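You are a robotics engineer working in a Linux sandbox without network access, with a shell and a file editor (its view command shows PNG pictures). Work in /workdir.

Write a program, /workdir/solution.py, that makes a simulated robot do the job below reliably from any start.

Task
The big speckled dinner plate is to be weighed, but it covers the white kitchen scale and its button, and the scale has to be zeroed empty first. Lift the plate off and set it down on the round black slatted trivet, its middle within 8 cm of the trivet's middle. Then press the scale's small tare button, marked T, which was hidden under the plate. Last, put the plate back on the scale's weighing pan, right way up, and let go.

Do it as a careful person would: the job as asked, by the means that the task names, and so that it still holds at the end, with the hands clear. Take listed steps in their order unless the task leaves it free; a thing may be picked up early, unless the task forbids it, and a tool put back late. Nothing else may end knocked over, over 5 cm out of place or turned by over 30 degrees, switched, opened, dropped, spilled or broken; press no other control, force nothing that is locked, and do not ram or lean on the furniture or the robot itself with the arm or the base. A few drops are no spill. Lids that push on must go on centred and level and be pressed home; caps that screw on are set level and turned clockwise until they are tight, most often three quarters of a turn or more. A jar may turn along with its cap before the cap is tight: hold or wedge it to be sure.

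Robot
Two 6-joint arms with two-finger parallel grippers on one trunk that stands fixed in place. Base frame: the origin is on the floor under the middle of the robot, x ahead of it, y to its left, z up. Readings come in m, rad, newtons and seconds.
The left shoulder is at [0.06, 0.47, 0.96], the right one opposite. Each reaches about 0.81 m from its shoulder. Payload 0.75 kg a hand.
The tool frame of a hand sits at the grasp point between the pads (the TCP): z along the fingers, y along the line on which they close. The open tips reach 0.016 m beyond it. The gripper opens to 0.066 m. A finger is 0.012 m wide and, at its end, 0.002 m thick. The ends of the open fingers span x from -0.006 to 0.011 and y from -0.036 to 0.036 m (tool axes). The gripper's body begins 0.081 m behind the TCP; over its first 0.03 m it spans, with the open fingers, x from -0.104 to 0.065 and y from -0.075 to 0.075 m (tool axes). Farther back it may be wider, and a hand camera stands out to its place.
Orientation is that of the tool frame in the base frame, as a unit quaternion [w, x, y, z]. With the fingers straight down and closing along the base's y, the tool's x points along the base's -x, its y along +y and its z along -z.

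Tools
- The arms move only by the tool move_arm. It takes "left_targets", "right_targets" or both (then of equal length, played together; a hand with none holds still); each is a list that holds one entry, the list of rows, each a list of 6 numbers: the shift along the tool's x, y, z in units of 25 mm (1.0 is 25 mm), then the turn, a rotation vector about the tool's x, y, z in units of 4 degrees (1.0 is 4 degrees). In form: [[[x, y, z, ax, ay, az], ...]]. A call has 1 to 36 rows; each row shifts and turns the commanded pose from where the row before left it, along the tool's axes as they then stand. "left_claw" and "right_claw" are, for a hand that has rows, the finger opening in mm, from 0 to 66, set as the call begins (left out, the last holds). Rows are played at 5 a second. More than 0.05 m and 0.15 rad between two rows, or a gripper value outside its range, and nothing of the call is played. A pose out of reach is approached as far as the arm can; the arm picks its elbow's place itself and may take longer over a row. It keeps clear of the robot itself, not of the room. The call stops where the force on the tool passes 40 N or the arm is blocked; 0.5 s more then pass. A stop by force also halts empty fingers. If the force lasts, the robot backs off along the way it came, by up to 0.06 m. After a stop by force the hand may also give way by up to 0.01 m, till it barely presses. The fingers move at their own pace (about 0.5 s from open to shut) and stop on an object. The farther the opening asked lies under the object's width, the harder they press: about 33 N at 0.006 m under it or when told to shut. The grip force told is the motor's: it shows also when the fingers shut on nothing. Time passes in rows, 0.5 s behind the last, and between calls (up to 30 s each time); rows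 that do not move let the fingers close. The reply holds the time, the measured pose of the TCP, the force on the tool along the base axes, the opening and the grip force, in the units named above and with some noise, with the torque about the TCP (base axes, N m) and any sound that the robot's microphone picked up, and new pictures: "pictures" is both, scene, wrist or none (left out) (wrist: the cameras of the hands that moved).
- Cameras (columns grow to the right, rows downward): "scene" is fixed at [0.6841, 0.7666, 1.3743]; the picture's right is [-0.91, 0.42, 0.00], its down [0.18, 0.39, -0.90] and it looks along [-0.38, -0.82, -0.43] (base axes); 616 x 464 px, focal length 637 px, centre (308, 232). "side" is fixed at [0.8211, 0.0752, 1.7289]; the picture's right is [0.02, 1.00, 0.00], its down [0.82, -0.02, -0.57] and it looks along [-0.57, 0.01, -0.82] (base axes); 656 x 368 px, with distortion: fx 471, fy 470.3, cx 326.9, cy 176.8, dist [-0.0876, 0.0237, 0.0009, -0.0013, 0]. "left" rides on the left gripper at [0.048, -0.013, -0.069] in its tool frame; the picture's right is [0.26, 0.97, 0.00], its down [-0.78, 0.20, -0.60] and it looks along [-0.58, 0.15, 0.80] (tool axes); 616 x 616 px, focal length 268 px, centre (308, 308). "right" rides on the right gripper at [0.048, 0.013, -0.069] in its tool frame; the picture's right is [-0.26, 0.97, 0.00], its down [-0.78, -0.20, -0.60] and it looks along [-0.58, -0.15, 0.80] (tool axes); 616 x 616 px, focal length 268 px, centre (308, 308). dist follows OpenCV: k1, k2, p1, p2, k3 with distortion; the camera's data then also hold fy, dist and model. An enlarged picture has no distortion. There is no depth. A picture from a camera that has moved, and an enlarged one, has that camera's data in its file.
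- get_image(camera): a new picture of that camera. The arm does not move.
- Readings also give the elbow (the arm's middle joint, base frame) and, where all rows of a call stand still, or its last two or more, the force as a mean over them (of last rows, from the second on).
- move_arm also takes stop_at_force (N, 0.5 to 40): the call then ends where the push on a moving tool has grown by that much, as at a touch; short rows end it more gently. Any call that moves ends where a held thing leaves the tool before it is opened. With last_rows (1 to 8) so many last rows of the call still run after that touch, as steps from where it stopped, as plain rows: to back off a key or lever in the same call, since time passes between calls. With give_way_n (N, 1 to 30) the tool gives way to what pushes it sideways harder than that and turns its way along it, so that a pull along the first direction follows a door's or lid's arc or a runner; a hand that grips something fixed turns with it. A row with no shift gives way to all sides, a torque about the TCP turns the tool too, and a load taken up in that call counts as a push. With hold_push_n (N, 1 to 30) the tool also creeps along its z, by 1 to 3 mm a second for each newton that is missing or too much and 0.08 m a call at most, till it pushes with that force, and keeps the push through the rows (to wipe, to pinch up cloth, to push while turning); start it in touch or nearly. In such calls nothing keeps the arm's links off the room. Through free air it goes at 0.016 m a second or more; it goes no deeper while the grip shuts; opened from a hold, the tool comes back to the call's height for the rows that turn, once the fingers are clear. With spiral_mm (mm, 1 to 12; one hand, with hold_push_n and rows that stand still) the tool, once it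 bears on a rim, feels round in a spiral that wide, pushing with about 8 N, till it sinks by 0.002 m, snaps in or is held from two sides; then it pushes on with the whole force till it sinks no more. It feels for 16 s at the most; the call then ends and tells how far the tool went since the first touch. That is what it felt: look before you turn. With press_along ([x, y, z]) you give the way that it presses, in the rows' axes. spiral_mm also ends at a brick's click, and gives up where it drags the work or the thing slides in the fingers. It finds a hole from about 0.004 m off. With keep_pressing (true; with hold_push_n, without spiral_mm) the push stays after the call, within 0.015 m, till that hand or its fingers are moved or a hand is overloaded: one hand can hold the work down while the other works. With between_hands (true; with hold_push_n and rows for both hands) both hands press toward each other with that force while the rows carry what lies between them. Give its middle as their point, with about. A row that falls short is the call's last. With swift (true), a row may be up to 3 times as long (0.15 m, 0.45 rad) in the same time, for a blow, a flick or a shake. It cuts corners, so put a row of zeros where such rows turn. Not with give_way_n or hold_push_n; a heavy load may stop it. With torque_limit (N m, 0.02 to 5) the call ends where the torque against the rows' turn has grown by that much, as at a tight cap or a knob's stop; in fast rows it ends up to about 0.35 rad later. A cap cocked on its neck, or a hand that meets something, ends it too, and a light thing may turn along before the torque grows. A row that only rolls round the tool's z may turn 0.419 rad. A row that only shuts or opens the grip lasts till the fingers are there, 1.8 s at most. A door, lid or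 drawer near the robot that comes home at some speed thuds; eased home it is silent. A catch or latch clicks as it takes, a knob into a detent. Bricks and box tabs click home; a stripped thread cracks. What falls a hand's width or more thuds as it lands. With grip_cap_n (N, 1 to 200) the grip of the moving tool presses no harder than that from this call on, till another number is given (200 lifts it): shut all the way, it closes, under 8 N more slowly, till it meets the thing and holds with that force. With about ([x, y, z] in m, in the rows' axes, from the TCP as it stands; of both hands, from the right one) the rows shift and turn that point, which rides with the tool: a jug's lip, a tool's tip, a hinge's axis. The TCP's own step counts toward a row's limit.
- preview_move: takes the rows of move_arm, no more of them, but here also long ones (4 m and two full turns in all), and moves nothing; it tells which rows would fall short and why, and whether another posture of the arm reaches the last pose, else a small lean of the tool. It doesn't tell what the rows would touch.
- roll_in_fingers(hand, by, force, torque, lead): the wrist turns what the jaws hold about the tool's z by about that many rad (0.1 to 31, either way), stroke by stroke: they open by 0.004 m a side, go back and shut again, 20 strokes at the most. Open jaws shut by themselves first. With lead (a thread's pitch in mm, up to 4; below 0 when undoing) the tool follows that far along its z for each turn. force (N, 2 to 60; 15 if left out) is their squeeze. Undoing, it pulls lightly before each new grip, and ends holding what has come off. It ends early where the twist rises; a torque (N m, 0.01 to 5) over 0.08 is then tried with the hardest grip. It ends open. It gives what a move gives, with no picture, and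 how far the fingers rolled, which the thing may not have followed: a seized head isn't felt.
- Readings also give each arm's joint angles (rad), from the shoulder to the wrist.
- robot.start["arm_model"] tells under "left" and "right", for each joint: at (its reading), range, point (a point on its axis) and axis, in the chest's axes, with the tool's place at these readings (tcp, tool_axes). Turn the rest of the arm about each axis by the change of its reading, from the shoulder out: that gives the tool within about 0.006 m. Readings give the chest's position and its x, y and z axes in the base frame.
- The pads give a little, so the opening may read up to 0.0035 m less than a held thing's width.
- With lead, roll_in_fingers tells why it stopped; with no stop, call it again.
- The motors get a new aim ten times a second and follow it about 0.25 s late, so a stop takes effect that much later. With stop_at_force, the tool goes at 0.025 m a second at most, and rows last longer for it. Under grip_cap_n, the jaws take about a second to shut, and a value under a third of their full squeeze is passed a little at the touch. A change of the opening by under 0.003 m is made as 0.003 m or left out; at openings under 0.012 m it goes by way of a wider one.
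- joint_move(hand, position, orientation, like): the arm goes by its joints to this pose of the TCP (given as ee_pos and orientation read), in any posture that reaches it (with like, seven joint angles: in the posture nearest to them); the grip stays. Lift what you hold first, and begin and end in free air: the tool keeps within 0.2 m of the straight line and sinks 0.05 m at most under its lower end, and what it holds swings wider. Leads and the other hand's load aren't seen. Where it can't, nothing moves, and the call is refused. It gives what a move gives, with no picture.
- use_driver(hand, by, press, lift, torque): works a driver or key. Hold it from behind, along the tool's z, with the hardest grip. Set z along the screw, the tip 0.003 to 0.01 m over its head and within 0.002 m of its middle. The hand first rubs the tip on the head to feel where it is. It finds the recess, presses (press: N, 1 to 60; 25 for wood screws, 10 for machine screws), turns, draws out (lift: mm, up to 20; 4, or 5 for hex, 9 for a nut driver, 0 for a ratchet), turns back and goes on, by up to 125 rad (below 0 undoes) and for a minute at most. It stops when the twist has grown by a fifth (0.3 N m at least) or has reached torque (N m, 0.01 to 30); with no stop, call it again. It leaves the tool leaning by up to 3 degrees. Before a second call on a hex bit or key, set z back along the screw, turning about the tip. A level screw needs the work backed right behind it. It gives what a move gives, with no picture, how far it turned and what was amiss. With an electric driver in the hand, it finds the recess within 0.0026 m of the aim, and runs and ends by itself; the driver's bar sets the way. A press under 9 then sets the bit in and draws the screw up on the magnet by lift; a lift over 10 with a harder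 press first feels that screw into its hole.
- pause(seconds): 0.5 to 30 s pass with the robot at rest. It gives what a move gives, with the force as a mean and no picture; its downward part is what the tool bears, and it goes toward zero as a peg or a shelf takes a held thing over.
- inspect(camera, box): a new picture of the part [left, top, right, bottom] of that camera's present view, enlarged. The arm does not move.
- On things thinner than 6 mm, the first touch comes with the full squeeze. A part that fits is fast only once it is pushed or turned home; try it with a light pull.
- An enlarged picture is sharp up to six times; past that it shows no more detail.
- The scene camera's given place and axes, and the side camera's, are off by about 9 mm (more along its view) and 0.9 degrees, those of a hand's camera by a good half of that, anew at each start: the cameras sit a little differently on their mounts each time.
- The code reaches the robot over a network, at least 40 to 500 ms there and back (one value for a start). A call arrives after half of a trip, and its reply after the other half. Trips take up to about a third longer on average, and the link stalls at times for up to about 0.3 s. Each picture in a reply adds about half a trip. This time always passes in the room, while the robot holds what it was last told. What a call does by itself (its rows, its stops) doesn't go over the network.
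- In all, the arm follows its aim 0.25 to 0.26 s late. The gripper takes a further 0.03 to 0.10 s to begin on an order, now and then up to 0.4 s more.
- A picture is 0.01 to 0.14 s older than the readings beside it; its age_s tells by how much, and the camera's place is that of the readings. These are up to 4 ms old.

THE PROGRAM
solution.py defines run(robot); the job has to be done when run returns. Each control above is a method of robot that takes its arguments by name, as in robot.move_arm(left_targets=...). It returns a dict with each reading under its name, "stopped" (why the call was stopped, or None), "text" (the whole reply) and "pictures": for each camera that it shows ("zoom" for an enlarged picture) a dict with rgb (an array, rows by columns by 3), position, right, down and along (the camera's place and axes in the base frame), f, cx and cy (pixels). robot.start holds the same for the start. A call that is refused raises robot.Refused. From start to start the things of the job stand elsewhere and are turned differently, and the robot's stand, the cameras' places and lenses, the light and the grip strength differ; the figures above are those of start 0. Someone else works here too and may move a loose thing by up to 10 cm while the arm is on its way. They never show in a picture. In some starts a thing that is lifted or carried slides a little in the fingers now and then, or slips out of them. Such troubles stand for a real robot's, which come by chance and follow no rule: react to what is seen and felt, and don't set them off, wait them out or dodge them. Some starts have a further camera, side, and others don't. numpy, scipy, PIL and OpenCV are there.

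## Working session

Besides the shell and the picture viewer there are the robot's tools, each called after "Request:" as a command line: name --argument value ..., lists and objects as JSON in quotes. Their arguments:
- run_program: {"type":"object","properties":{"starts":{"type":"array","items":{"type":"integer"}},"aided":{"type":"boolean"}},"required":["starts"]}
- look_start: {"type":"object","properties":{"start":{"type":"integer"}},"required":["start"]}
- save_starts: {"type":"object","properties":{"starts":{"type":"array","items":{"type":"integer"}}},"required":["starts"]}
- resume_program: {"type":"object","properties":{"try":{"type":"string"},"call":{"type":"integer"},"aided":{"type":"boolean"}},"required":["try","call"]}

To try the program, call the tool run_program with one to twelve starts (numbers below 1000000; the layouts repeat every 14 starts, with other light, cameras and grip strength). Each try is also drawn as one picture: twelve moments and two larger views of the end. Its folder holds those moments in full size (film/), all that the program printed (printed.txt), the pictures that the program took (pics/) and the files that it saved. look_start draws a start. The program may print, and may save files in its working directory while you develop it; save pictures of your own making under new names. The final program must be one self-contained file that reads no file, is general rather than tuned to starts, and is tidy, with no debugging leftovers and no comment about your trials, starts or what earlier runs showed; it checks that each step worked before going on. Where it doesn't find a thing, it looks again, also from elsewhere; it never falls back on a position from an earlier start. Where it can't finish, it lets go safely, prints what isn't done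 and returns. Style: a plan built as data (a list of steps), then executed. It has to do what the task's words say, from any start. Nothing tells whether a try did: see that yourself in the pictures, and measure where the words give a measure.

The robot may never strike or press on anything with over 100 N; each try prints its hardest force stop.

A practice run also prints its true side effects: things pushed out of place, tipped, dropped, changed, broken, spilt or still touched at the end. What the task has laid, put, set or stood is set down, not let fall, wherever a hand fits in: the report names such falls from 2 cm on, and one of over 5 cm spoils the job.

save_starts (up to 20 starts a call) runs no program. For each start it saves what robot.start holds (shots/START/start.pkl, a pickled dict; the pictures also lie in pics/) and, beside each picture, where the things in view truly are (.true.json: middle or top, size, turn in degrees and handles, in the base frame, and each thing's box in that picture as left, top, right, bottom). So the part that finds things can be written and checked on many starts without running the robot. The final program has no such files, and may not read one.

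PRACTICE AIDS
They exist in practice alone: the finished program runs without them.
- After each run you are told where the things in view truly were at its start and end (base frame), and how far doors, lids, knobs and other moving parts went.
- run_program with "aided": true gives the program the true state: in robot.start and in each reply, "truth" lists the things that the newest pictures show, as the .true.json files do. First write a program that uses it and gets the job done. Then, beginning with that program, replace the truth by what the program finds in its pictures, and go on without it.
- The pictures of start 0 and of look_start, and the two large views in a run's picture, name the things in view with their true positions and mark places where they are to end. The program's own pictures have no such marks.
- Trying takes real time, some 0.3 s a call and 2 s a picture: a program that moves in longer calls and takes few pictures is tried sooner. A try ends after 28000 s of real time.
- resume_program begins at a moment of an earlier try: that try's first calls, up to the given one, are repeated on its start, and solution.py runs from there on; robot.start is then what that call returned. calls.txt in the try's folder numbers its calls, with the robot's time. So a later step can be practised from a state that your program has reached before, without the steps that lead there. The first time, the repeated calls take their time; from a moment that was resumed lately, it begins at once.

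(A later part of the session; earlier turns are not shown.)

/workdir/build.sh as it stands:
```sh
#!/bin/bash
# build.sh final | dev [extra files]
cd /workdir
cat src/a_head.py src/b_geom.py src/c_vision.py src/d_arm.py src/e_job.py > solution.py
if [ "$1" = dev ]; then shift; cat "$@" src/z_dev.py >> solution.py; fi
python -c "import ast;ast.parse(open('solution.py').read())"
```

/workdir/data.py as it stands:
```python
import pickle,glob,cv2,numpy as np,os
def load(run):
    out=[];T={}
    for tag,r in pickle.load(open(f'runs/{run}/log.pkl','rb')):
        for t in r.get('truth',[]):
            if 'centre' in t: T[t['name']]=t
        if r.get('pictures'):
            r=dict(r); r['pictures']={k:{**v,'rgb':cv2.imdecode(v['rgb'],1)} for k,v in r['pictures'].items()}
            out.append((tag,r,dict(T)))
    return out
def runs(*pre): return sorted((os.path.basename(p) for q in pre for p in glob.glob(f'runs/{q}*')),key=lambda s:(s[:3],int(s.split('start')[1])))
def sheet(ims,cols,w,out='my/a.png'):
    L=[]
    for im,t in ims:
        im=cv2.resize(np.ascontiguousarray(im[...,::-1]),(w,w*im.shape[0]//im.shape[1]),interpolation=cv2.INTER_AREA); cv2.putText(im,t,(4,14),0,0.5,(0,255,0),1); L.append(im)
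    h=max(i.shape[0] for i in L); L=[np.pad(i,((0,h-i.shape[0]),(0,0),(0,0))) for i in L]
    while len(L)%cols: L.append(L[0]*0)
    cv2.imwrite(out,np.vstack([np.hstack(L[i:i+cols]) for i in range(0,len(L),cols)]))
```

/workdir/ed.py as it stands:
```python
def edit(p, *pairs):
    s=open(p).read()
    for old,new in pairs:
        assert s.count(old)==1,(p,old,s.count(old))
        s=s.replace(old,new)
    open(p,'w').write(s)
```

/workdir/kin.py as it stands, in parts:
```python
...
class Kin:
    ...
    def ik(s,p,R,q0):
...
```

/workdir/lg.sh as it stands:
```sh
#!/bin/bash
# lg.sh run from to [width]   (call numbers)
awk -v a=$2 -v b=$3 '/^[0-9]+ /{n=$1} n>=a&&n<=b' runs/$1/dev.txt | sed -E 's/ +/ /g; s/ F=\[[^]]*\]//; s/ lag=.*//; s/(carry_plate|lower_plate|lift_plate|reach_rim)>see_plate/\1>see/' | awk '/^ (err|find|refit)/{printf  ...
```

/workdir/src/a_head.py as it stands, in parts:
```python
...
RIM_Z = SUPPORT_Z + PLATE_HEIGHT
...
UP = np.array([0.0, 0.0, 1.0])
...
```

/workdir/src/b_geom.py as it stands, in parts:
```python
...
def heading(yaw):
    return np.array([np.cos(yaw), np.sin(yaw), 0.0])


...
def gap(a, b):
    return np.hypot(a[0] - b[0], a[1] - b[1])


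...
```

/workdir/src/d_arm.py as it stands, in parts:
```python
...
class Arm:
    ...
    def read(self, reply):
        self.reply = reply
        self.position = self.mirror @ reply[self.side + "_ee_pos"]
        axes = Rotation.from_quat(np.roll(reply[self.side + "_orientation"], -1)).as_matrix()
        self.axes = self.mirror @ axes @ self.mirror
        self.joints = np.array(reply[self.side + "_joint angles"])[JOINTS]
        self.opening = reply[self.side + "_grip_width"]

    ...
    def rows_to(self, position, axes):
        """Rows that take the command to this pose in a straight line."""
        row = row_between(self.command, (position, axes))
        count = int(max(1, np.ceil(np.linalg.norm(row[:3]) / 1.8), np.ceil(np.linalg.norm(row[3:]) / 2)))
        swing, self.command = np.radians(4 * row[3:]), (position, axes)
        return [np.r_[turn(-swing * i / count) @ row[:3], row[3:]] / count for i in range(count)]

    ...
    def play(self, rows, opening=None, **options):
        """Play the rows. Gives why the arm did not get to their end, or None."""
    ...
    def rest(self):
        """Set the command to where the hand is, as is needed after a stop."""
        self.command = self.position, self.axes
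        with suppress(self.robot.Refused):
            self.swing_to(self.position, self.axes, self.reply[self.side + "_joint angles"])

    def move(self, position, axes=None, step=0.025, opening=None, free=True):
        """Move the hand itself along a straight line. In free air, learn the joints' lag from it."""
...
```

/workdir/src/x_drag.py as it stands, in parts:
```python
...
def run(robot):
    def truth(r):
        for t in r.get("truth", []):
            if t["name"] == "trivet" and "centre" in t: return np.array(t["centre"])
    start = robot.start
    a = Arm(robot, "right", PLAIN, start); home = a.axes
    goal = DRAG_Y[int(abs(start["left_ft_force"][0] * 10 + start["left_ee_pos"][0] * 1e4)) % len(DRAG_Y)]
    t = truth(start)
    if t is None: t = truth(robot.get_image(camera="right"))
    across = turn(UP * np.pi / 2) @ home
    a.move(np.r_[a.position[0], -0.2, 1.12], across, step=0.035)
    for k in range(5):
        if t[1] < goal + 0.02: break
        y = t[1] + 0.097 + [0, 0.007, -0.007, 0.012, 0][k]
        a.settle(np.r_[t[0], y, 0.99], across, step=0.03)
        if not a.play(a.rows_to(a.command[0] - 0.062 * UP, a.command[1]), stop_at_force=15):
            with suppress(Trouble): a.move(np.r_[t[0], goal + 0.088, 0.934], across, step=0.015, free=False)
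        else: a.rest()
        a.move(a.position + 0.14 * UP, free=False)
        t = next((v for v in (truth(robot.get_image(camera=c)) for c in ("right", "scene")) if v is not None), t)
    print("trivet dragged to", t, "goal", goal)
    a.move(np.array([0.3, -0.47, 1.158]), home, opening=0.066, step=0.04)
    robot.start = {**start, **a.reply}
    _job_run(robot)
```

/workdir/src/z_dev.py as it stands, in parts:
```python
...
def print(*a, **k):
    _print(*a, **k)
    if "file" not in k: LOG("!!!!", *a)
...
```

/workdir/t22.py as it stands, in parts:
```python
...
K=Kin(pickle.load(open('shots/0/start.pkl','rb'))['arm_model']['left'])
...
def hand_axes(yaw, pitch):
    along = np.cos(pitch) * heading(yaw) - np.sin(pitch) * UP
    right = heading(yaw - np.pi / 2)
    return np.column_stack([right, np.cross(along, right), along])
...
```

Request:
run_program --starts '[6,20,34]' --aided true

```text
start 6: the program crashed; ended at 14 s after 7 calls; force stops 0; side effects: none; picture: runs/030_start6/film.png
truly, at the start (base frame, m): dinner plate middle [0.399, 0.055, 0.939], turned -90.0 degrees; trivet top [0.395, -0.168, 0.928], turned 14.0 degrees; kitchen scale pan top [0.439, 0.055, 0.928], turned -90.0 degrees; trivet middle [0.395, -0.168, 0.919], turned 14.0 degrees; kitchen scale middle [0.421, 0.055, 0.919], turned -90.0 degrees; sauce bowl middle [0.615, -0.115, 0.944], turned -90.0 degrees; serving plate middle [0.63, 0.125, 0.92], turned -90.0 degrees
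truly, at the end (base frame, m): dinner plate middle [0.399, 0.055, 0.939], turned -90.0 degrees; trivet top [0.395, -0.168, 0.928], turned 14.0 degrees; kitchen scale pan top [0.439, 0.055, 0.928], turned -90.0 degrees; trivet middle [0.395, -0.168, 0.919], turned 14.0 degrees; kitchen scale middle [0.421, 0.055, 0.919], turned -90.0 degrees; sauce bowl middle [0.615, -0.115, 0.944], turned -90.0 degrees; serving plate middle [0.63, 0.125, 0.92], turned -90.0 degrees; steel oil pot middle [0.767, 0.028, 0.945], turned -90.0 degrees; onion piece middle [0.796, -0.109, 0.925], turned 127.0 degrees; onion piece middle [0.802, -0.078, 0.918], turned -120.0 degrees; onion dish middle [0.815, -0.105, 0.926], turned -90.0 degrees; tablespoon middle [0.575, -0.485, 0.919], turned 82.0 degrees
truly, parts that move: top drawer unit drawer slides from 0 (shut) to 475 (open) mm: 0 at the start, 0 to 0 on the way, 0 at the end
Traceback (most recent call last):
  File "solution.py", line 979, in run
    try: _run(Spy(robot))
         ~~~~^^^^^^^^^^^^
  File "solution.py", line 920, in run
    a.move(a.position + 0.14 * UP, free=False)
    ~~~~~~^^^^^^^^^^^^^^^^^^^^^^^^^^^^^^^^^^^^
  File "solution.py", line 964, in _logged_move
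    _move(self, position, axes, **kw)
    ~~~~~^^^^^^^^^^^^^^^^^^^^^^^^^^^^
  File "solution.py", line 417, in move
    raise Trouble(f"the {self.side} arm stopped: {stopped}")
<run_path>.Trouble: the right arm stopped: the pose is out of reach

start 20: the program crashed; ended at 14 s after 8 calls; force stops 0; side effects: none; picture: runs/030_start20/film.png
truly, at the start (base frame, m): dinner plate middle [0.399, 0.055, 0.939], turned -90.0 degrees; trivet top [0.395, -0.168, 0.928], turned 14.0 degrees; kitchen scale pan top [0.439, 0.055, 0.928], turned -90.0 degrees; trivet middle [0.395, -0.168, 0.919], turned 14.0 degrees; kitchen scale middle [0.421, 0.055, 0.919], turned -90.0 degrees; sauce bowl middle [0.615, -0.115, 0.944], turned -90.0 degrees; serving plate middle [0.63, 0.125, 0.92], turned -90.0 degrees
truly, at the end (base frame, m): dinner plate middle [0.399, 0.055, 0.939], turned -90.0 degrees; trivet top [0.395, -0.168, 0.928], turned 14.0 degrees; kitchen scale pan top [0.439, 0.055, 0.928], turned -90.0 degrees; trivet middle [0.395, -0.168, 0.919], turned 14.0 degrees; kitchen scale middle [0.421, 0.055, 0.919], turned -90.0 degrees; sauce bowl middle [0.615, -0.115, 0.944], turned -90.0 degrees; serving plate middle [0.63, 0.125, 0.92], turned -90.0 degrees; steel oil pot middle [0.767, 0.028, 0.945], turned -90.0 degrees; onion piece middle [0.796, -0.109, 0.925], turned 127.0 degrees; onion piece middle [0.802, -0.078, 0.918], turned -120.0 degrees; onion dish middle [0.815, -0.105, 0.926], turned -90.0 degrees; tablespoon middle [0.575, -0.485, 0.919], turned 82.0 degrees
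truly, parts that move: top drawer unit drawer slides from 0 (shut) to 475 (open) mm: 0 at the start, 0 to 0 on the way, 0 at the end
Traceback (most recent call last):
  File "solution.py", line 979, in run
    try: _run(Spy(robot))
         ~~~~^^^^^^^^^^^^
  File "solution.py", line 920, in run
    a.move(a.position + 0.14 * UP, free=False)
    ~~~~~~^^^^^^^^^^^^^^^^^^^^^^^^^^^^^^^^^^^^
  File "solution.py", line 964, in _logged_move
    _move(self, position, axes, **kw)
    ~~~~~^^^^^^^^^^^^^^^^^^^^^^^^^^^^
  File "solution.py", line 417, in move
    raise Trouble(f"the {self.side} arm stopped: {stopped}")
<run_path>.Trouble: the right arm stopped: the pose is out of reach

start 34: the program crashed; ended at 16 s after 8 calls; force stops 0; side effects: none; picture: runs/030_start34/film.png
truly, at the start (base frame, m): dinner plate middle [0.399, 0.055, 0.939], turned -90.0 degrees; trivet top [0.395, -0.168, 0.928], turned 14.0 degrees; kitchen scale pan top [0.439, 0.055, 0.928], turned -90.0 degrees; trivet middle [0.395, -0.168, 0.919], turned 14.0 degrees; kitchen scale middle [0.421, 0.055, 0.919], turned -90.0 degrees; sauce bowl middle [0.615, -0.115, 0.944], turned -90.0 degrees; serving plate middle [0.63, 0.125, 0.92], turned -90.0 degrees
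truly, at the end (base frame, m): dinner plate middle [0.399, 0.055, 0.939], turned -90.0 degrees; trivet top [0.395, -0.168, 0.928], turned 14.0 degrees; kitchen scale pan top [0.439, 0.055, 0.928], turned -90.0 degrees; trivet middle [0.395, -0.168, 0.919], turned 14.0 degrees; kitchen scale middle [0.421, 0.055, 0.919], turned -90.0 degrees; sauce bowl middle [0.615, -0.115, 0.944], turned -90.0 degrees; serving plate middle [0.63, 0.125, 0.92], turned -90.0 degrees; steel oil pot middle [0.767, 0.028, 0.945], turned -90.0 degrees; onion piece middle [0.796, -0.109, 0.925], turned 127.0 degrees; onion piece middle [0.802, -0.078, 0.918], turned -120.0 degrees; onion dish middle [0.815, -0.105, 0.926], turned -90.0 degrees; tablespoon middle [0.575, -0.485, 0.919], turned 82.0 degrees
truly, parts that move: top drawer unit drawer slides from 0 (shut) to 475 (open) mm: 0 at the start, 0 to 0 on the way, 0 at the end
Traceback (most recent call last):
  File "solution.py", line 979, in run
    try: _run(Spy(robot))
         ~~~~^^^^^^^^^^^^
  File "solution.py", line 920, in run
    a.move(a.position + 0.14 * UP, free=False)
    ~~~~~~^^^^^^^^^^^^^^^^^^^^^^^^^^^^^^^^^^^^
  File "solution.py", line 964, in _logged_move
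    _move(self, position, axes, **kw)
    ~~~~~^^^^^^^^^^^^^^^^^^^^^^^^^^^^
  File "solution.py", line 417, in move
    raise Trouble(f"the {self.side} arm stopped: {stopped}")
<run_path>.Trouble: the right arm stopped: the pose is out of reach
```

```bash
cd /workdir && ./lg.sh 030_start6 1 10 230; python - <<'EOF'
from ed import edit
edit('src/x_drag.py',
('''        if not a.play(a.rows_to(a.command[0] - 0.062 * UP, a.command[1]), stop_at_force=15):
            with suppress(Trouble): a.move(np.r_[t[0], goal + 0.088, 0.934], across, step=0.015, free=False)
        else: a.rest()
        a.move(a.position + 0.14 * UP, free=False)
''','''        with suppress(Trouble):
            a.move(np.r_[t[0], y, 0.936], across, step=0.008, free=False)
            if a.position[2] < 0.942: a.move(np.r_[t[0], goal + 0.088, 0.936], across, step=0.015, free=False)
        a.move(np.r_[a.position[:2], 1.03], free=False)
'''))
EOF
./build.sh dev src/x_drag.py
```

```text
1 t=3.2 r [0.2626, -0.1995, 1.1248] w=0.0659 gf=0.0 plate=([0.399, 0.055, 0.939], 0, -90.0) scale=([0.421, 0.055, 0.919], 0, -90.0) trivet=([0.395, -0.168, 0.919], 0, 14.0)
2 t=5.6 r [0.3964, -0.0714, 0.9996] w=0.0659 gf=0.0 
3 t=6.7 r [0.395, -0.072, 0.9919] w=0.0659 gf=0.1 
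4 t=9.7 r [0.3951, -0.0704, 0.9447] w=0.0659 gf=0.1 stopped in row 2 (right hand): the force on the tool changed by as much as was asked; the commanded pose now lies on the row's line, as far along as the tool got 
5 t=10.5 r [0.3948, -0.0708, 0.9446] w=0.0655 gf=0.0 
6 t=12.6 r [0.3959, -0.0698, 1.0603] w=0.0659 gf=0.1 ['right hand out of reach, approached as far as the arm can: row 7 (row 7: the arm is stretched; short by 0.016 m and 0.0 rad)']
7 t=13.5 r [0.396, -0.0696, 1.0544] w=0.0659 gf=0.0 
```

Request:
run_program --starts '[6,20,34]' --aided true

```text
start 6: the program ran to its end; ended at 168 s after 280 calls; force stops 0; side effects: trivet was pushed out of place; picture: runs/031_start6/film.png
truly, at the start (base frame, m): dinner plate middle [0.399, 0.055, 0.939], turned -90.0 degrees; trivet top [0.395, -0.168, 0.928], turned 14.0 degrees; kitchen scale pan top [0.439, 0.055, 0.928], turned -90.0 degrees; trivet middle [0.395, -0.168, 0.919], turned 14.0 degrees; kitchen scale middle [0.421, 0.055, 0.919], turned -90.0 degrees; sauce bowl middle [0.615, -0.115, 0.944], turned -90.0 degrees; serving plate middle [0.63, 0.125, 0.92], turned -90.0 degrees
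truly, at the end (base frame, m): dinner plate middle [0.368, -0.327, 0.939], turned -137.0 degrees; trivet top [0.387, -0.325, 0.928], turned 11.0 degrees; kitchen scale tare button middle [0.335, 0.0, 0.929], slid to -0.0 (shut 0.0, open 0.002); kitchen scale pan top [0.439, 0.055, 0.928], turned -90.0 degrees; trivet middle [0.387, -0.325, 0.919], turned 11.0 degrees; kitchen scale middle [0.421, 0.055, 0.919], turned -90.0 degrees; tablespoon middle [0.575, -0.485, 0.919], turned 82.0 degrees; top drawer unit drawer middle [0.512, -0.415, 0.779], slid to 0.0 (shut 0.0, open 0.475); serving plate middle [0.63, 0.125, 0.92], turned -90.0 degrees; sauce bowl middle [0.615, -0.115, 0.944], turned -90.0 degrees
truly, parts that move: top drawer unit drawer slides from 0 (shut) to 475 (open) mm: 0 at the start, 0 to 0 on the way, 0 at the end; second drawer unit drawer slides from 0 (shut) to 475 (open) mm: 0 at the start, 0 to 0 on the way, 0 at the end; kitchen scale tare button slides from 0 (shut) to 2 (open) mm: -0 at the start, -0 to 2 on the way, -0 at the end; right pan cupboard door turns from 0 (shut) to 108 (open) degrees: 0 at the start, 0 to 0 on the way, 0 at the end
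trivet dragged to [ 0.387 -0.325  0.919] goal -0.32
While trying to set the plate down on the trivet: the place is out of the arm's reach
While trying to set the plate down on the trivet: the plate is not at its place
While trying to put the plate back on the pan: the place is out of the arm's reach
While trying to put the plate back on the pan: the plate is not at its place
While trying to put the plate back on the pan: the place is out of the arm's reach
While trying to put the plate back on the pan: the plate is not at its place
While trying to put the plate back on the pan: the place is out of the arm's reach
While trying to put the plate back on the pan: the plate is not at its place
While trying to put the plate back on the pan: the right arm stopped: the pose is out of reach
While trying to put the plate back on the pan: the plate is not at its place
While trying to put the plate back on the pan: the place is out of the arm's reach
While trying to put the plate back on the pan: the plate is not at its place
Not done: put the plate back on the pan

start 20: the program ran to its end; ended at 223 s after 315 calls; force stops 0; side effects: trivet was pushed out of place; picture: runs/031_start20/film.png
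truly, at the start (base frame, m): dinner plate middle [0.399, 0.055, 0.939], turned -90.0 degrees; trivet top [0.395, -0.168, 0.928], turned 14.0 degrees; kitchen scale pan top [0.439, 0.055, 0.928], turned -90.0 degrees; trivet middle [0.395, -0.168, 0.919], turned 14.0 degrees; kitchen scale middle [0.421, 0.055, 0.919], turned -90.0 degrees; sauce bowl middle [0.615, -0.115, 0.944], turned -90.0 degrees; serving plate middle [0.63, 0.125, 0.92], turned -90.0 degrees
truly, at the end (base frame, m): dinner plate middle [0.412, 0.066, 0.939], turned -93.0 degrees; trivet top [0.384, -0.384, 0.928], turned 7.0 degrees; kitchen scale tare button middle [0.335, 0.0, 0.929], slid to -0.0 (shut 0.0, open 0.002); kitchen scale pan top [0.439, 0.055, 0.928], turned -90.0 degrees; kitchen scale middle [0.421, 0.055, 0.919], turned -90.0 degrees; sauce bowl middle [0.615, -0.115, 0.944], turned -90.0 degrees; serving plate middle [0.63, 0.125, 0.92], turned -90.0 degrees; trivet middle [0.384, -0.384, 0.919], turned 7.0 degrees
truly, parts that move: top drawer unit drawer slides from 0 (shut) to 475 (open) mm: 0 at the start, 0 to 0 on the way, 0 at the end; second drawer unit drawer slides from 0 (shut) to 475 (open) mm: 0 at the start, 0 to 0 on the way, 0 at the end; kitchen scale tare button slides from 0 (shut) to 2 (open) mm: -0 at the start, -0 to -0 on the way, -0 at the end; right pan cupboard door turns from 0 (shut) to 108 (open) degrees: 0 at the start, 0 to 0 on the way, 0 at the end
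trivet dragged to [ 0.384 -0.384  0.919] goal -0.38
While trying to set the plate down on the trivet: the place is out of the arm's reach
While trying to set the plate down on the trivet: the plate is not at its place
While trying to set the plate down on the trivet: the place is out of the arm's reach
While trying to set the plate down on the trivet: the plate is not at its place
While trying to set the plate down on the trivet: the place is out of the arm's reach
While trying to set the plate down on the trivet: the plate is not at its place
While trying to set the plate down on the trivet: the place is out of the arm's reach
While trying to set the plate down on the trivet: the plate is not at its place
While trying to set the plate down on the trivet: the place is out of the arm's reach
While trying to set the plate down on the trivet: the plate is not at its place
Not done: set the plate down on the trivet; press the tare button; put the plate back on the pan

start 34: the program ran to its end; ended at 192 s after 159 calls; force stops 0; side effects: trivet was pushed out of place; picture: runs/031_start34/film.png
truly, at the start (base frame, m): dinner plate middle [0.399, 0.055, 0.939], turned -90.0 degrees; trivet top [0.395, -0.168, 0.928], turned 14.0 degrees; kitchen scale pan top [0.439, 0.055, 0.928], turned -90.0 degrees; trivet middle [0.395, -0.168, 0.919], turned 14.0 degrees; kitchen scale middle [0.421, 0.055, 0.919], turned -90.0 degrees; sauce bowl middle [0.615, -0.115, 0.944], turned -90.0 degrees; serving plate middle [0.63, 0.125, 0.92], turned -90.0 degrees
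truly, at the end (base frame, m): dinner plate middle [0.435, 0.054, 0.939], turned -91.0 degrees; trivet top [0.384, -0.295, 0.928], turned 8.0 degrees; kitchen scale tare button middle [0.335, 0.0, 0.929], slid to -0.0 (shut 0.0, open 0.002); kitchen scale pan top [0.439, 0.055, 0.928], turned -90.0 degrees; kitchen scale middle [0.421, 0.055, 0.919], turned -90.0 degrees; trivet middle [0.384, -0.295, 0.919], turned 8.0 degrees; sauce bowl middle [0.615, -0.115, 0.944], turned -90.0 degrees; serving plate middle [0.63, 0.125, 0.92], turned -90.0 degrees
truly, parts that move: top drawer unit drawer slides from 0 (shut) to 475 (open) mm: 0 at the start, 0 to 0 on the way, 0 at the end; second drawer unit drawer slides from 0 (shut) to 475 (open) mm: 0 at the start, 0 to 0 on the way, 0 at the end; kitchen scale tare button slides from 0 (shut) to 2 (open) mm: -0 at the start, -0 to 2 on the way, -0 at the end; right pan cupboard door turns from 0 (shut) to 108 (open) degrees: 0 at the start, 0 to 0 on the way, 0 at the end
trivet dragged to [ 0.384 -0.295  0.919] goal -0.29
Done: the plate is back on the zeroed scale.
```

```bash
cd /workdir && python - <<'EOF'
import pickle
for run in ('031_start20','031_start6'):
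    L=pickle.load(open(f'/workdir/runs/{run}/log.pkl','rb')); k=0
    for tag,q in L:
        if 'heading_for' in tag and k<24: k+=1; print(q['n'],tag,q['text'][:230].replace('\n',' | ').replace('right hand would fall short','FS').replace(' (1 is at the shoulder)',''))
EOF
python rep.py 031 | cut -c1-400; grep -n "find_trivet\|find_discs" runs/031_start34/dev.txt | cut -c1-110 | head -24
```

```text
32 reach_rim>heading_for every row is in reach
48 carry_plate>heading_for FS: row 4 (row 4: joint 5 at its end; short by 0.03 m and 0.0 rad; another posture of the arm reaches the last pose)
49 carry_plate>heading_for FS: row 3, 4 (row 3: the arm would meet the robot's body; short by 0.055 m and 0.0 rad; no clear posture reaches the last pose from here; it does with the tool turned by [0.052, 0.262, 0.0] rad about the b
50 carry_plate>heading_for FS: row 4 (row 4: joint 5 at its end; short by 0.026 m and 0.0 rad; another posture of the arm reaches the last pose)
51 carry_plate>heading_for FS: row 3, 4 (row 3: the arm would meet the robot's body; short by 0.065 m and 0.0 rad; no clear posture reaches the last pose from here; it does with the tool turned by [-0.052, 0.192, -0.175] rad about t
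52 carry_plate>heading_for FS: row 3, 4 (row 3: the arm would meet the robot's body; short by 0.064 m and 0.0 rad; no clear posture reaches the last pose from here; it does with the tool turned by [0.0, 0.524, 0.0] rad about the bas
53 carry_plate>heading_for FS: row 3, 4 (row 3: the arm would meet the robot's body; short by 0.059 m and 0.0 rad; no clear posture reaches the last pose from here; it does with the tool turned by [-0.052, 0.524, 0.0] rad about the 
54 carry_plate>heading_for FS: row 3, 4 (row 3: the arm would meet the robot's body; short by 0.05 m and 0.0 rad; no clear posture reaches the last pose from here; it does with the tool turned by [-0.087, 0.524, 0.0] rad about the b
55 carry_plate>heading_for FS: row 3, 4 (row 3: the arm can't take that pose from this posture; short by 0.044 m and 0.0 rad; no clear posture reaches the last pose from here; it does with the tool turned by [-0.14, 0.506, 0.0] rad 
56 carry_plate>heading_for FS: row 1, 2, 3, 4 (row 1: the arm can't take that pose from this posture; short by 0.022 m and 0.0 rad; no clear posture reaches the last pose from here; it does with the tool turned by [-0.175, 0.489, 0.
57 carry_plate>heading_for FS: row 1, 2, 3, 4 (row 1: the arm can't take that pose from this posture; short by 0.055 m and 0.017 rad; no clear posture reaches the last pose from here; it does with the tool turned by [-0.017, 0.192, 
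58 carry_plate>heading_for FS: row 4 (row 4: joint 5 at its end; short by 0.084 m and 0.0 rad; no clear posture reaches the last pose from here; it does with the tool turned by [-0.122, 0.227, 0.0] rad about t
59 carry_plate>heading_for FS: row 4 (row 4: joint 5 at its end; short by 0.062 m and 0.0 rad; another posture of the arm reaches the last pose)
60 carry_plate>heading_for FS: row 4 (row 4: joint 5 at its end; short by 0.046 m and 0.0 rad; another posture of the arm reaches the last pose)
61 carry_plate>heading_for FS: row 4 (row 4: joint 5 at its end; short by 0.034 m and 0.0 rad; another posture of the arm reaches the last pose)
62 carry_plate>heading_for FS: row 4 (row 4: joint 5 at its end; short by 0.028 m and 0.0 rad; another posture of the arm reaches the last pose)
63 carry_plate>heading_for FS: row 4 (row 4: joint 5 at its end; short by 0.026 m and 0.0 rad; another posture of the arm reaches the last pose)
64 carry_plate>heading_for FS: row 4 (row 4: joint 5 at its end; short by 0.03 m and 0.0 rad; another posture of the arm reaches the last pose)
65 carry_plate>heading_for FS: row 4 (row 4: joint 5 at its end; short by 0.036 m and 0.0 rad; another posture of the arm reaches the last pose)
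66 carry_plate>heading_for FS: row 4 (row 4: joint 5 at its end; short by 0.045 m and 0.0 rad; another posture of the arm reaches the last pose)
89 reach_rim>heading_for every row is in reach
105 carry_plate>heading_for FS: row 4 (row 4: joint 5 at its end; short by 0.03 m and 0.0 rad; another posture of the arm reaches the last pose)
106 carry_plate>heading_for FS: row 3, 4 (row 3: the arm would meet the robot's body; short by 0.056 m and 0.0 rad; no clear posture reaches the last pose from here; it does with the tool turned by [0.052, 0.262, 0.0] rad about the b
107 carry_plate>heading_for FS: row 4 (row 4: joint 5 at its end; short by 0.026 m and 0.0 rad; another posture of the arm reaches the last pose)
26 reach_rim>heading_for every row is in reach
42 carry_plate>heading_for FS: row 4 (row 4: the arm would meet the robot's body; short by 0.037 m and 0.0 rad; no clear posture reaches the last pose from here; it does with the tool turned by [0.017, 0.262, 0.0] rad about the base
43 carry_plate>heading_for FS: row 4 (row 4: the arm would meet the robot's body; short by 0.071 m and 0.0 rad; no clear posture reaches the last pose from here; it does with the tool turned by [0.0, 0.262, 0.0] rad about the base a
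44 carry_plate>heading_for every row is in reach
47 carry_plate>heading_for FS: row 4 (row 4: the arm would meet the robot's body; short by 0.044 m and 0.0 rad; no clear posture reaches the last pose from here; it does with the tool turned by [0.017, 0.262, 0.0] rad about the base
48 carry_plate>heading_for FS: row 4 (row 4: the arm would meet the robot's body; short by 0.079 m and 0.0 rad; no clear posture reaches the last pose from here; it does with the tool turned by [-0.07, 0.192, -0.175] rad about the b
49 carry_plate>heading_for every row is in reach
52 carry_plate>heading_for FS: row 4 (row 4: the arm would meet the robot's body; short by 0.063 m and 0.0 rad; no clear posture reaches the last pose from here; it does with the tool turned by [0.017, 0.262, 0.0] rad about the base
53 carry_plate>heading_for FS: row 3, 4 (row 3: the arm would meet the robot's body; short by 0.03 m and 0.0 rad; no clear posture reaches the last pose from here; it does with the tool turned by [0.0, 0.524, 0.0] rad about the base
54 carry_plate>heading_for FS: row 4 (row 4: the arm would meet the robot's body; short by 0.018 m and 0.0 rad; no clear posture reaches the last pose from here; it does with the tool turned by [0.052, 0.262, 0.0] rad about the base
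55 carry_plate>heading_for FS: row 3, 4 (row 3: the arm would meet the robot's body; short by 0.047 m and 0.0 rad; no clear posture reaches the last pose from here; it does with the tool turned by [-0.052, 0.524, 0.0] rad about the 
56 carry_plate>heading_for FS: row 4 (row 4: joint 5 at its end; short by 0.008 m and 0.0 rad; another posture of the arm reaches the last pose)
57 carry_plate>heading_for FS: row 3, 4 (row 3: the arm would meet the robot's body; short by 0.047 m and 0.0 rad; no clear posture reaches the last pose from here; it does with the tool turned by [-0.087, 0.524, 0.0] rad about the 
58 carry_plate>heading_for FS: row 4 (row 4: joint 5 at its end; short by 0.013 m and 0.0 rad; another posture of the arm reaches the last pose)
59 carry_plate>heading_for FS: row 3, 4 (row 3: the arm would meet the robot's body; short by 0.042 m and 0.0 rad; no clear posture reaches the last pose from here; it does with the tool turned by [-0.14, 0.506, 0.0] rad about the b
60 carry_plate>heading_for FS: row 3, 4 (row 3: the arm would meet the robot's body; short by 0.035 m and 0.0 rad; no clear posture reaches the last pose from here; it does with the tool turned by [-0.175, 0.489, 0.0] rad about the 
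61 carry_plate>heading_for FS: row 3, 4 (row 3: the arm can't take that pose from this posture; short by 0.07 m and 0.0 rad; no clear posture reaches the last pose from here; it does with the tool turned by [-0.227, 0.471, 0.0] rad 
62 carry_plate>heading_for FS: row 1, 2, 3, 4 (row 1: the arm can't take that pose from this posture; short by 0.017 m and 0.035 rad; no clear posture reaches the last pose from here; it does with the tool turned by [-0.035, 0.192, 
63 carry_plate>heading_for FS: row 1, 3, 4 (row 1: the arm can't take that pose from this posture; short by 0.037 m and 0.087 rad; no clear posture reaches the last pose from here; it does with the tool turned by [-0.157, 0.209, 0.0
64 carry_plate>heading_for FS: row 1, 4 (row 1: the arm can't take that pose from this posture; short by 0.054 m and 0.14 rad; another posture of the arm reaches the last pose)
65 carry_plate>heading_for FS: row 1, 4 (row 1: the arm can't take that pose from this posture; short by 0.067 m and 0.192 rad; another posture of the arm reaches the last pose)
66 carry_plate>heading_for FS: row 1, 4 (row 1: the arm can't take that pose from this posture; short by 0.08 m and 0.262 rad; another posture of the arm reaches the last pose)
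67 carry_plate>heading_for FS: row 4 (row 4: joint 5 at its end; short by 0.011 m and 0.0 rad; another posture of the arm reaches the last pose)
68 carry_plate>heading_for FS: row 4 (row 4: joint 5 at its end; short by 0.007 m and 0.0 rad; another posture of the arm reaches the last pose)
031_start6 n=280 gf=22 tilt=21 z=0.97 5:t=11.9:trivet[-8, -156, 0]-3 !trivet dragged to [ 0.387 -0.325  0.919] goal -0.32 !While trying to set the plate down on the trivet: the place is out of the arm's reach !While trying to set the plate down on the trivet: the plate is not at its place !While trying to put the plate back on the pan: the place is out of the arm's reach !While trying to put the p
031_start20 n=315 gf=29 tilt=9 z=0.978 11:t=20.0:trivet[-10, -214, 0]-7 !trivet dragged to [ 0.384 -0.384  0.919] goal -0.38 !While trying to set the plate down on the trivet: the place is out of the arm's reach !While trying to set the plate down on the trivet: the plate is not at its place !While trying to set the plate down on the trivet: the place is out of the arm's reach !While trying to set
031_start34 n=159 gf=24 tilt=14 z=0.969 4:t=9.8:trivet[0, 1, 5]+0 5:t=11.8:trivet[0, -1, -5]+0 10:t=20.4:trivet[-11, -125, 0]-6 !trivet dragged to [ 0.384 -0.295  0.919] goal -0.29
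18:      find_discs -> [0.412  0.0579 0.9484] [-0.4 -2.9 -0. ]
20:      find_trivet -> [ 0.395  -0.2875  0.928 ] [0. 0. 0.]
24:      find_discs -> [ 0.4016 -0.0479  0.9593] [ 0.7 -0.3  0. ]
34:      find_discs -> [ 0.4016 -0.0465  0.9559] [ 2.6 -2.7  0. ]
36:      find_discs -> [ 0.3996 -0.0521  0.9482] [ 0.  -0.1 -0. ]
41:      find_discs -> [ 0.3991 -0.0518  0.9615] [ 2.5 -3.8  0. ]
53:      find_discs -> [ 0.3995 -0.0522  0.9481] [ 0. -0. -0.]
61:      find_trivet -> [0.3825 0.2975 0.928 ] [0. 0. 0.]
66:      find_discs -> [ 0.4007 -0.0542  0.9769] [ 4.7 10.7 -0. ]
67:      find_trivet -> [0.3825 0.2975 0.928 ] [0. 0. 0.]
76:      find_discs -> [0.3695 0.035  0.9768] [ 3.5 11.5 -0. ]
77:      find_trivet -> [0.3825 0.2975 0.928 ] [0. 0. 0.]
86:      find_discs -> [0.3691 0.1216 0.9764] [ 2.3 12.  -0. ]
87:      find_trivet -> None
96:      find_discs -> [0.368  0.2088 0.9781] [ 0.4 12.  -0. ]
97:      find_trivet -> None
106:      find_discs -> [0.3686 0.2972 0.9786] [-1.  11.7 -0. ]
107:      find_trivet -> None
111:      find_discs -> [0.3702 0.2962 0.9603] [-1.   8.5 -0. ]
119:      find_discs -> [0.3689 0.2969 0.9493] [ 0.3 -0.6  0. ]
123:      find_discs -> [0.3688 0.2969 0.9493] [ 0.4 -0.5  0. ]
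127:      find_discs -> [0.3688 0.2967 0.9495] [ 0.3 -0.5  0. ]
131:      find_discs -> [0.3688 0.2966 0.9495] [ 0.3 -0.4  0. ]
135:      find_discs -> [0.3687 0.2965 0.9496] [ 0.3 -0.5  0. ]
```

```bash
cd /workdir && cat > t23.py <<'EOF'
exec(open('t22.py').read().split('def facing')[0])
def path(c,yaw,look):
    yaw=np.radians(yaw); ahead=heading(yaw); ax=hand_axes(yaw,np.radians(24)); c=np.r_[c,RIM_Z]
    poses=[(c-0.085*ahead+0.05*UP,hand_axes(yaw,np.radians(13))),(c-0.1*ahead,ax),(c-0.17*ahead+0.02*UP,ax),(c-look*ahead+0.11*UP,ax)]
    q=np.array([1.1,0,0,2.4,1.6,-0.8,0.4]); out=[]
    for p,R in poses:
        q,e=K.ik(p,R,q); w=p-0.2*R[:,2]
        out.append(f'j0={q[0]:5.2f} j1={q[1]:5.2f} j3={q[3]:.2f} j4={q[4]:5.2f} j5={q[5]:5.2f} w={gap(w,shoulder):.2f}{"!" if e>1e-3 else " "}')
    return ' | '.join(out[1:])
for c in ((0.399,0.255),(0.37,0.325),(0.37,0.384),(0.34,0.30)):
    for yaw in (0,10,20,30,40,50):
        print(c,yaw,path(c,yaw,0.205))
EOF
python t23.py
```

```text
(0.399, 0.255) 0 j0= 1.31 j1=-0.08 j3=2.55 j4= 1.65 j5=-1.09 w=0.22  | j0= 1.63 j1=-0.17 j3=2.55 j4= 1.91 j5=-1.31 w=0.22  | j0= 1.79 j1=-0.37 j3=2.36 j4= 2.04 j5=-1.59 w=0.22 
(0.399, 0.255) 10 j0= 1.34 j1= 0.05 j3=2.38 j4= 1.82 j5=-1.22 w=0.27  | j0= 1.60 j1= 0.01 j3=2.34 j4= 2.01 j5=-1.42 w=0.28  | j0= 1.72 j1=-0.15 j3=2.16 j4= 2.09 j5=-1.66 w=0.29 
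(0.399, 0.255) 20 j0= 1.34 j1= 0.18 j3=2.20 j4= 1.95 j5=-1.35 w=0.32  | j0= 1.55 j1= 0.17 j3=2.12 j4= 2.09 j5=-1.52 w=0.34  | j0= 1.64 j1= 0.04 j3=1.93 j4= 2.13 j5=-1.75 w=0.35 
(0.399, 0.255) 30 j0= 1.31 j1= 0.30 j3=2.00 j4= 2.05 j5=-1.48 w=0.37  | j0= 1.48 j1= 0.32 j3=1.88 j4= 2.16 j5=-1.64 w=0.39  | j0= 1.56 j1= 0.21 j3=1.71 j4= 2.16 j5=-1.83 w=0.41!
(0.399, 0.255) 40 j0= 1.27 j1= 0.42 j3=1.80 j4= 2.14 j5=-1.61 w=0.42  | j0= 1.42 j1= 0.47 j3=1.64 j4= 2.22 j5=-1.77 w=0.45  | j0= 1.48 j1= 0.32 j3=1.54 j4= 2.18 j5=-1.83 w=0.47!
(0.399, 0.255) 50 j0= 1.22 j1= 0.54 j3=1.59 j4= 2.21 j5=-1.74 w=0.46  | j0= 1.34 j1= 0.57 j3=1.44 j4= 2.25 j5=-1.83 w=0.50! | j0= 1.40 j1= 0.42 j3=1.39 j4= 2.19 j5=-1.83 w=0.52!
(0.37, 0.325) 0 j0= 1.38 j1=-0.33 j3=2.79 j4= 1.70 j5=-1.13 w=0.15  | j0= 1.85 j1=-0.40 j3=2.75 j4= 2.06 j5=-1.47 w=0.15  | j0= 2.06 j1=-0.59 j3=2.51 j4= 2.15 j5=-1.83 w=0.16 
(0.37, 0.325) 10 j0= 1.41 j1=-0.16 j3=2.64 j4= 1.85 j5=-1.25 w=0.20  | j0= 1.75 j1=-0.19 j3=2.57 j4= 2.11 j5=-1.49 w=0.21  | j0= 1.90 j1=-0.36 j3=2.35 j4= 2.17 j5=-1.81 w=0.22 
(0.37, 0.325) 20 j0= 1.39 j1=-0.02 j3=2.47 j4= 1.96 j5=-1.35 w=0.25  | j0= 1.65 j1=-0.02 j3=2.37 j4= 2.16 j5=-1.55 w=0.27  | j0= 1.76 j1=-0.16 j3=2.17 j4= 2.20 j5=-1.83 w=0.28 
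(0.37, 0.325) 30 j0= 1.35 j1= 0.11 j3=2.30 j4= 2.07 j5=-1.45 w=0.29  | j0= 1.56 j1= 0.13 j3=2.17 j4= 2.21 j5=-1.63 w=0.32  | j0= 1.64 j1=-0.01 j3=2.00 j4= 2.22 j5=-1.83 w=0.34!
(0.37, 0.325) 40 j0= 1.29 j1= 0.23 j3=2.12 j4= 2.15 j5=-1.55 w=0.34  | j0= 1.46 j1= 0.27 j3=1.96 j4= 2.27 j5=-1.72 w=0.37  | j0= 1.53 j1= 0.12 j3=1.84 j4= 2.24 j5=-1.83 w=0.39!
(0.37, 0.325) 50 j0= 1.23 j1= 0.34 j3=1.94 j4= 2.23 j5=-1.66 w=0.38  | j0= 1.37 j1= 0.40 j3=1.75 j4= 2.31 j5=-1.83 w=0.42  | j0= 1.43 j1= 0.22 j3=1.69 j4= 2.26 j5=-1.83 w=0.45!
(0.37, 0.384) 0 j0= 1.26 j1=-0.61 j3=2.96 j4= 1.68 j5=-1.06 w=0.09  | j0= 2.03 j1=-0.68 j3=2.90 j4= 2.18 j5=-1.65 w=0.10  | j0= 2.01 j1=-0.81 j3=2.62 j4= 2.15 j5=-1.83 w=0.12!
(0.37, 0.384) 10 j0= 1.34 j1=-0.36 j3=2.82 j4= 1.80 j5=-1.21 w=0.14  | j0= 1.82 j1=-0.40 j3=2.75 j4= 2.15 j5=-1.55 w=0.15  | j0= 1.93 j1=-0.57 j3=2.51 j4= 2.19 j5=-1.83 w=0.17!
(0.37, 0.384) 20 j0= 1.33 j1=-0.18 j3=2.66 j4= 1.92 j5=-1.31 w=0.19  | j0= 1.67 j1=-0.20 j3=2.57 j4= 2.18 j5=-1.55 w=0.21  | j0= 1.79 j1=-0.36 j3=2.36 j4= 2.21 j5=-1.83 w=0.23!
(0.37, 0.384) 30 j0= 1.29 j1=-0.04 j3=2.50 j4= 2.02 j5=-1.39 w=0.24  | j0= 1.55 j1=-0.03 j3=2.39 j4= 2.21 j5=-1.59 w=0.26  | j0= 1.65 j1=-0.18 j3=2.19 j4= 2.23 j5=-1.83 w=0.28!
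(0.37, 0.384) 40 j0= 1.23 j1= 0.08 j3=2.33 j4= 2.11 j5=-1.48 w=0.28  | j0= 1.44 j1= 0.11 j3=2.20 j4= 2.26 j5=-1.66 w=0.32  | j0= 1.52 j1=-0.04 j3=2.03 j4= 2.25 j5=-1.83 w=0.34!
(0.37, 0.384) 50 j0= 1.17 j1= 0.20 j3=2.16 j4= 2.19 j5=-1.57 w=0.33  | j0= 1.34 j1= 0.25 j3=2.00 j4= 2.30 j5=-1.75 w=0.37  | j0= 1.40 j1= 0.08 j3=1.88 j4= 2.27 j5=-1.83 w=0.39!
(0.34, 0.3) 0 j0= 1.58 j1=-0.24 j3=2.72 j4= 1.85 j5=-1.25 w=0.17  | j0= 1.97 j1=-0.27 j3=2.65 j4= 2.14 j5=-1.53 w=0.18  | j0= 2.11 j1=-0.45 j3=2.42 j4= 2.19 j5=-1.83 w=0.20!
(0.34, 0.3) 10 j0= 1.56 j1=-0.09 j3=2.56 j4= 1.96 j5=-1.34 w=0.22  | j0= 1.85 j1=-0.09 j3=2.46 j4= 2.18 j5=-1.56 w=0.24  | j0= 1.97 j1=-0.25 j3=2.26 j4= 2.21 j5=-1.83 w=0.26!
(0.34, 0.3) 20 j0= 1.52 j1= 0.04 j3=2.39 j4= 2.06 j5=-1.43 w=0.27  | j0= 1.74 j1= 0.06 j3=2.27 j4= 2.23 j5=-1.62 w=0.30  | j0= 1.83 j1=-0.09 j3=2.09 j4= 2.23 j5=-1.83 w=0.31!
(0.34, 0.3) 30 j0= 1.46 j1= 0.16 j3=2.22 j4= 2.15 j5=-1.53 w=0.31  | j0= 1.64 j1= 0.20 j3=2.07 j4= 2.27 j5=-1.70 w=0.35  | j0= 1.71 j1= 0.05 j3=1.93 j4= 2.25 j5=-1.83 w=0.37!
(0.34, 0.3) 40 j0= 1.39 j1= 0.27 j3=2.05 j4= 2.22 j5=-1.63 w=0.36  | j0= 1.55 j1= 0.33 j3=1.87 j4= 2.32 j5=-1.80 w=0.40  | j0= 1.60 j1= 0.16 j3=1.78 j4= 2.27 j5=-1.83 w=0.42!
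(0.34, 0.3) 50 j0= 1.32 j1= 0.37 j3=1.88 j4= 2.29 j5=-1.73 w=0.40  | j0= 1.45 j1= 0.42 j3=1.71 j4= 2.35 j5=-1.83 w=0.44! | j0= 1.50 j1= 0.25 j3=1.65 j4= 2.29 j5=-1.83 w=0.47!
```

```bash
cd /workdir && ls && wc -l src/*.py src_bak2/*.py && cat build.sh
```

```text
build.sh
calib0.py
data.py
devlib.py
ed.py
exp.py
exp2.py
exp_full.py
fingerfit.py
jerr.py
jerr2.py
kin.py
lg.sh
m.py
mont.py
my
pics
rep.py
runs
shots
show.py
shown.py
slides.py
solution.py
src
src_bak1
src_bak2
start0
summ.py
t1.py
t10.py
t11.py
t12.py
t13.py
t14.py
t15.py
t16.py
t17.py
t18.py
t19.py
t2.py
t20.py
t21.py
t22.py
t23.py
t3.py
t4.py
t5.py
t6.py
t7.py
t8.py
t9.py
t_plate.py
vis0.py
vt.py
   42 src/a_head.py
   65 src/b_geom.py
  191 src/c_vision.py
  176 src/d_arm.py
  423 src/e_job.py
   28 src/x_drag.py
   16 src/x_drop.py
   20 src/x_look.py
   22 src/x_map.py
    9 src/x_right.py
   55 src/z_dev.py
   37 src_bak2/a_head.py
   61 src_bak2/b_geom.py
  190 src_bak2/c_vision.py
  169 src_bak2/d_arm.py
  388 src_bak2/e_job.py
   16 src_bak2/x_drop.py
   20 src_bak2/x_look.py
   22 src_bak2/x_map.py
   55 src_bak2/z_dev.py
 2005 total
#!/bin/bash
# build.sh final | dev [extra files]
cd /workdir
cat src/a_head.py src/b_geom.py src/c_vision.py src/d_arm.py src/e_job.py > solution.py
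if [ "$1" = dev ]; then shift; cat "$@" src/z_dev.py >> solution.py; fi
python -c "import ast;ast.parse(open('solution.py').read())"
```

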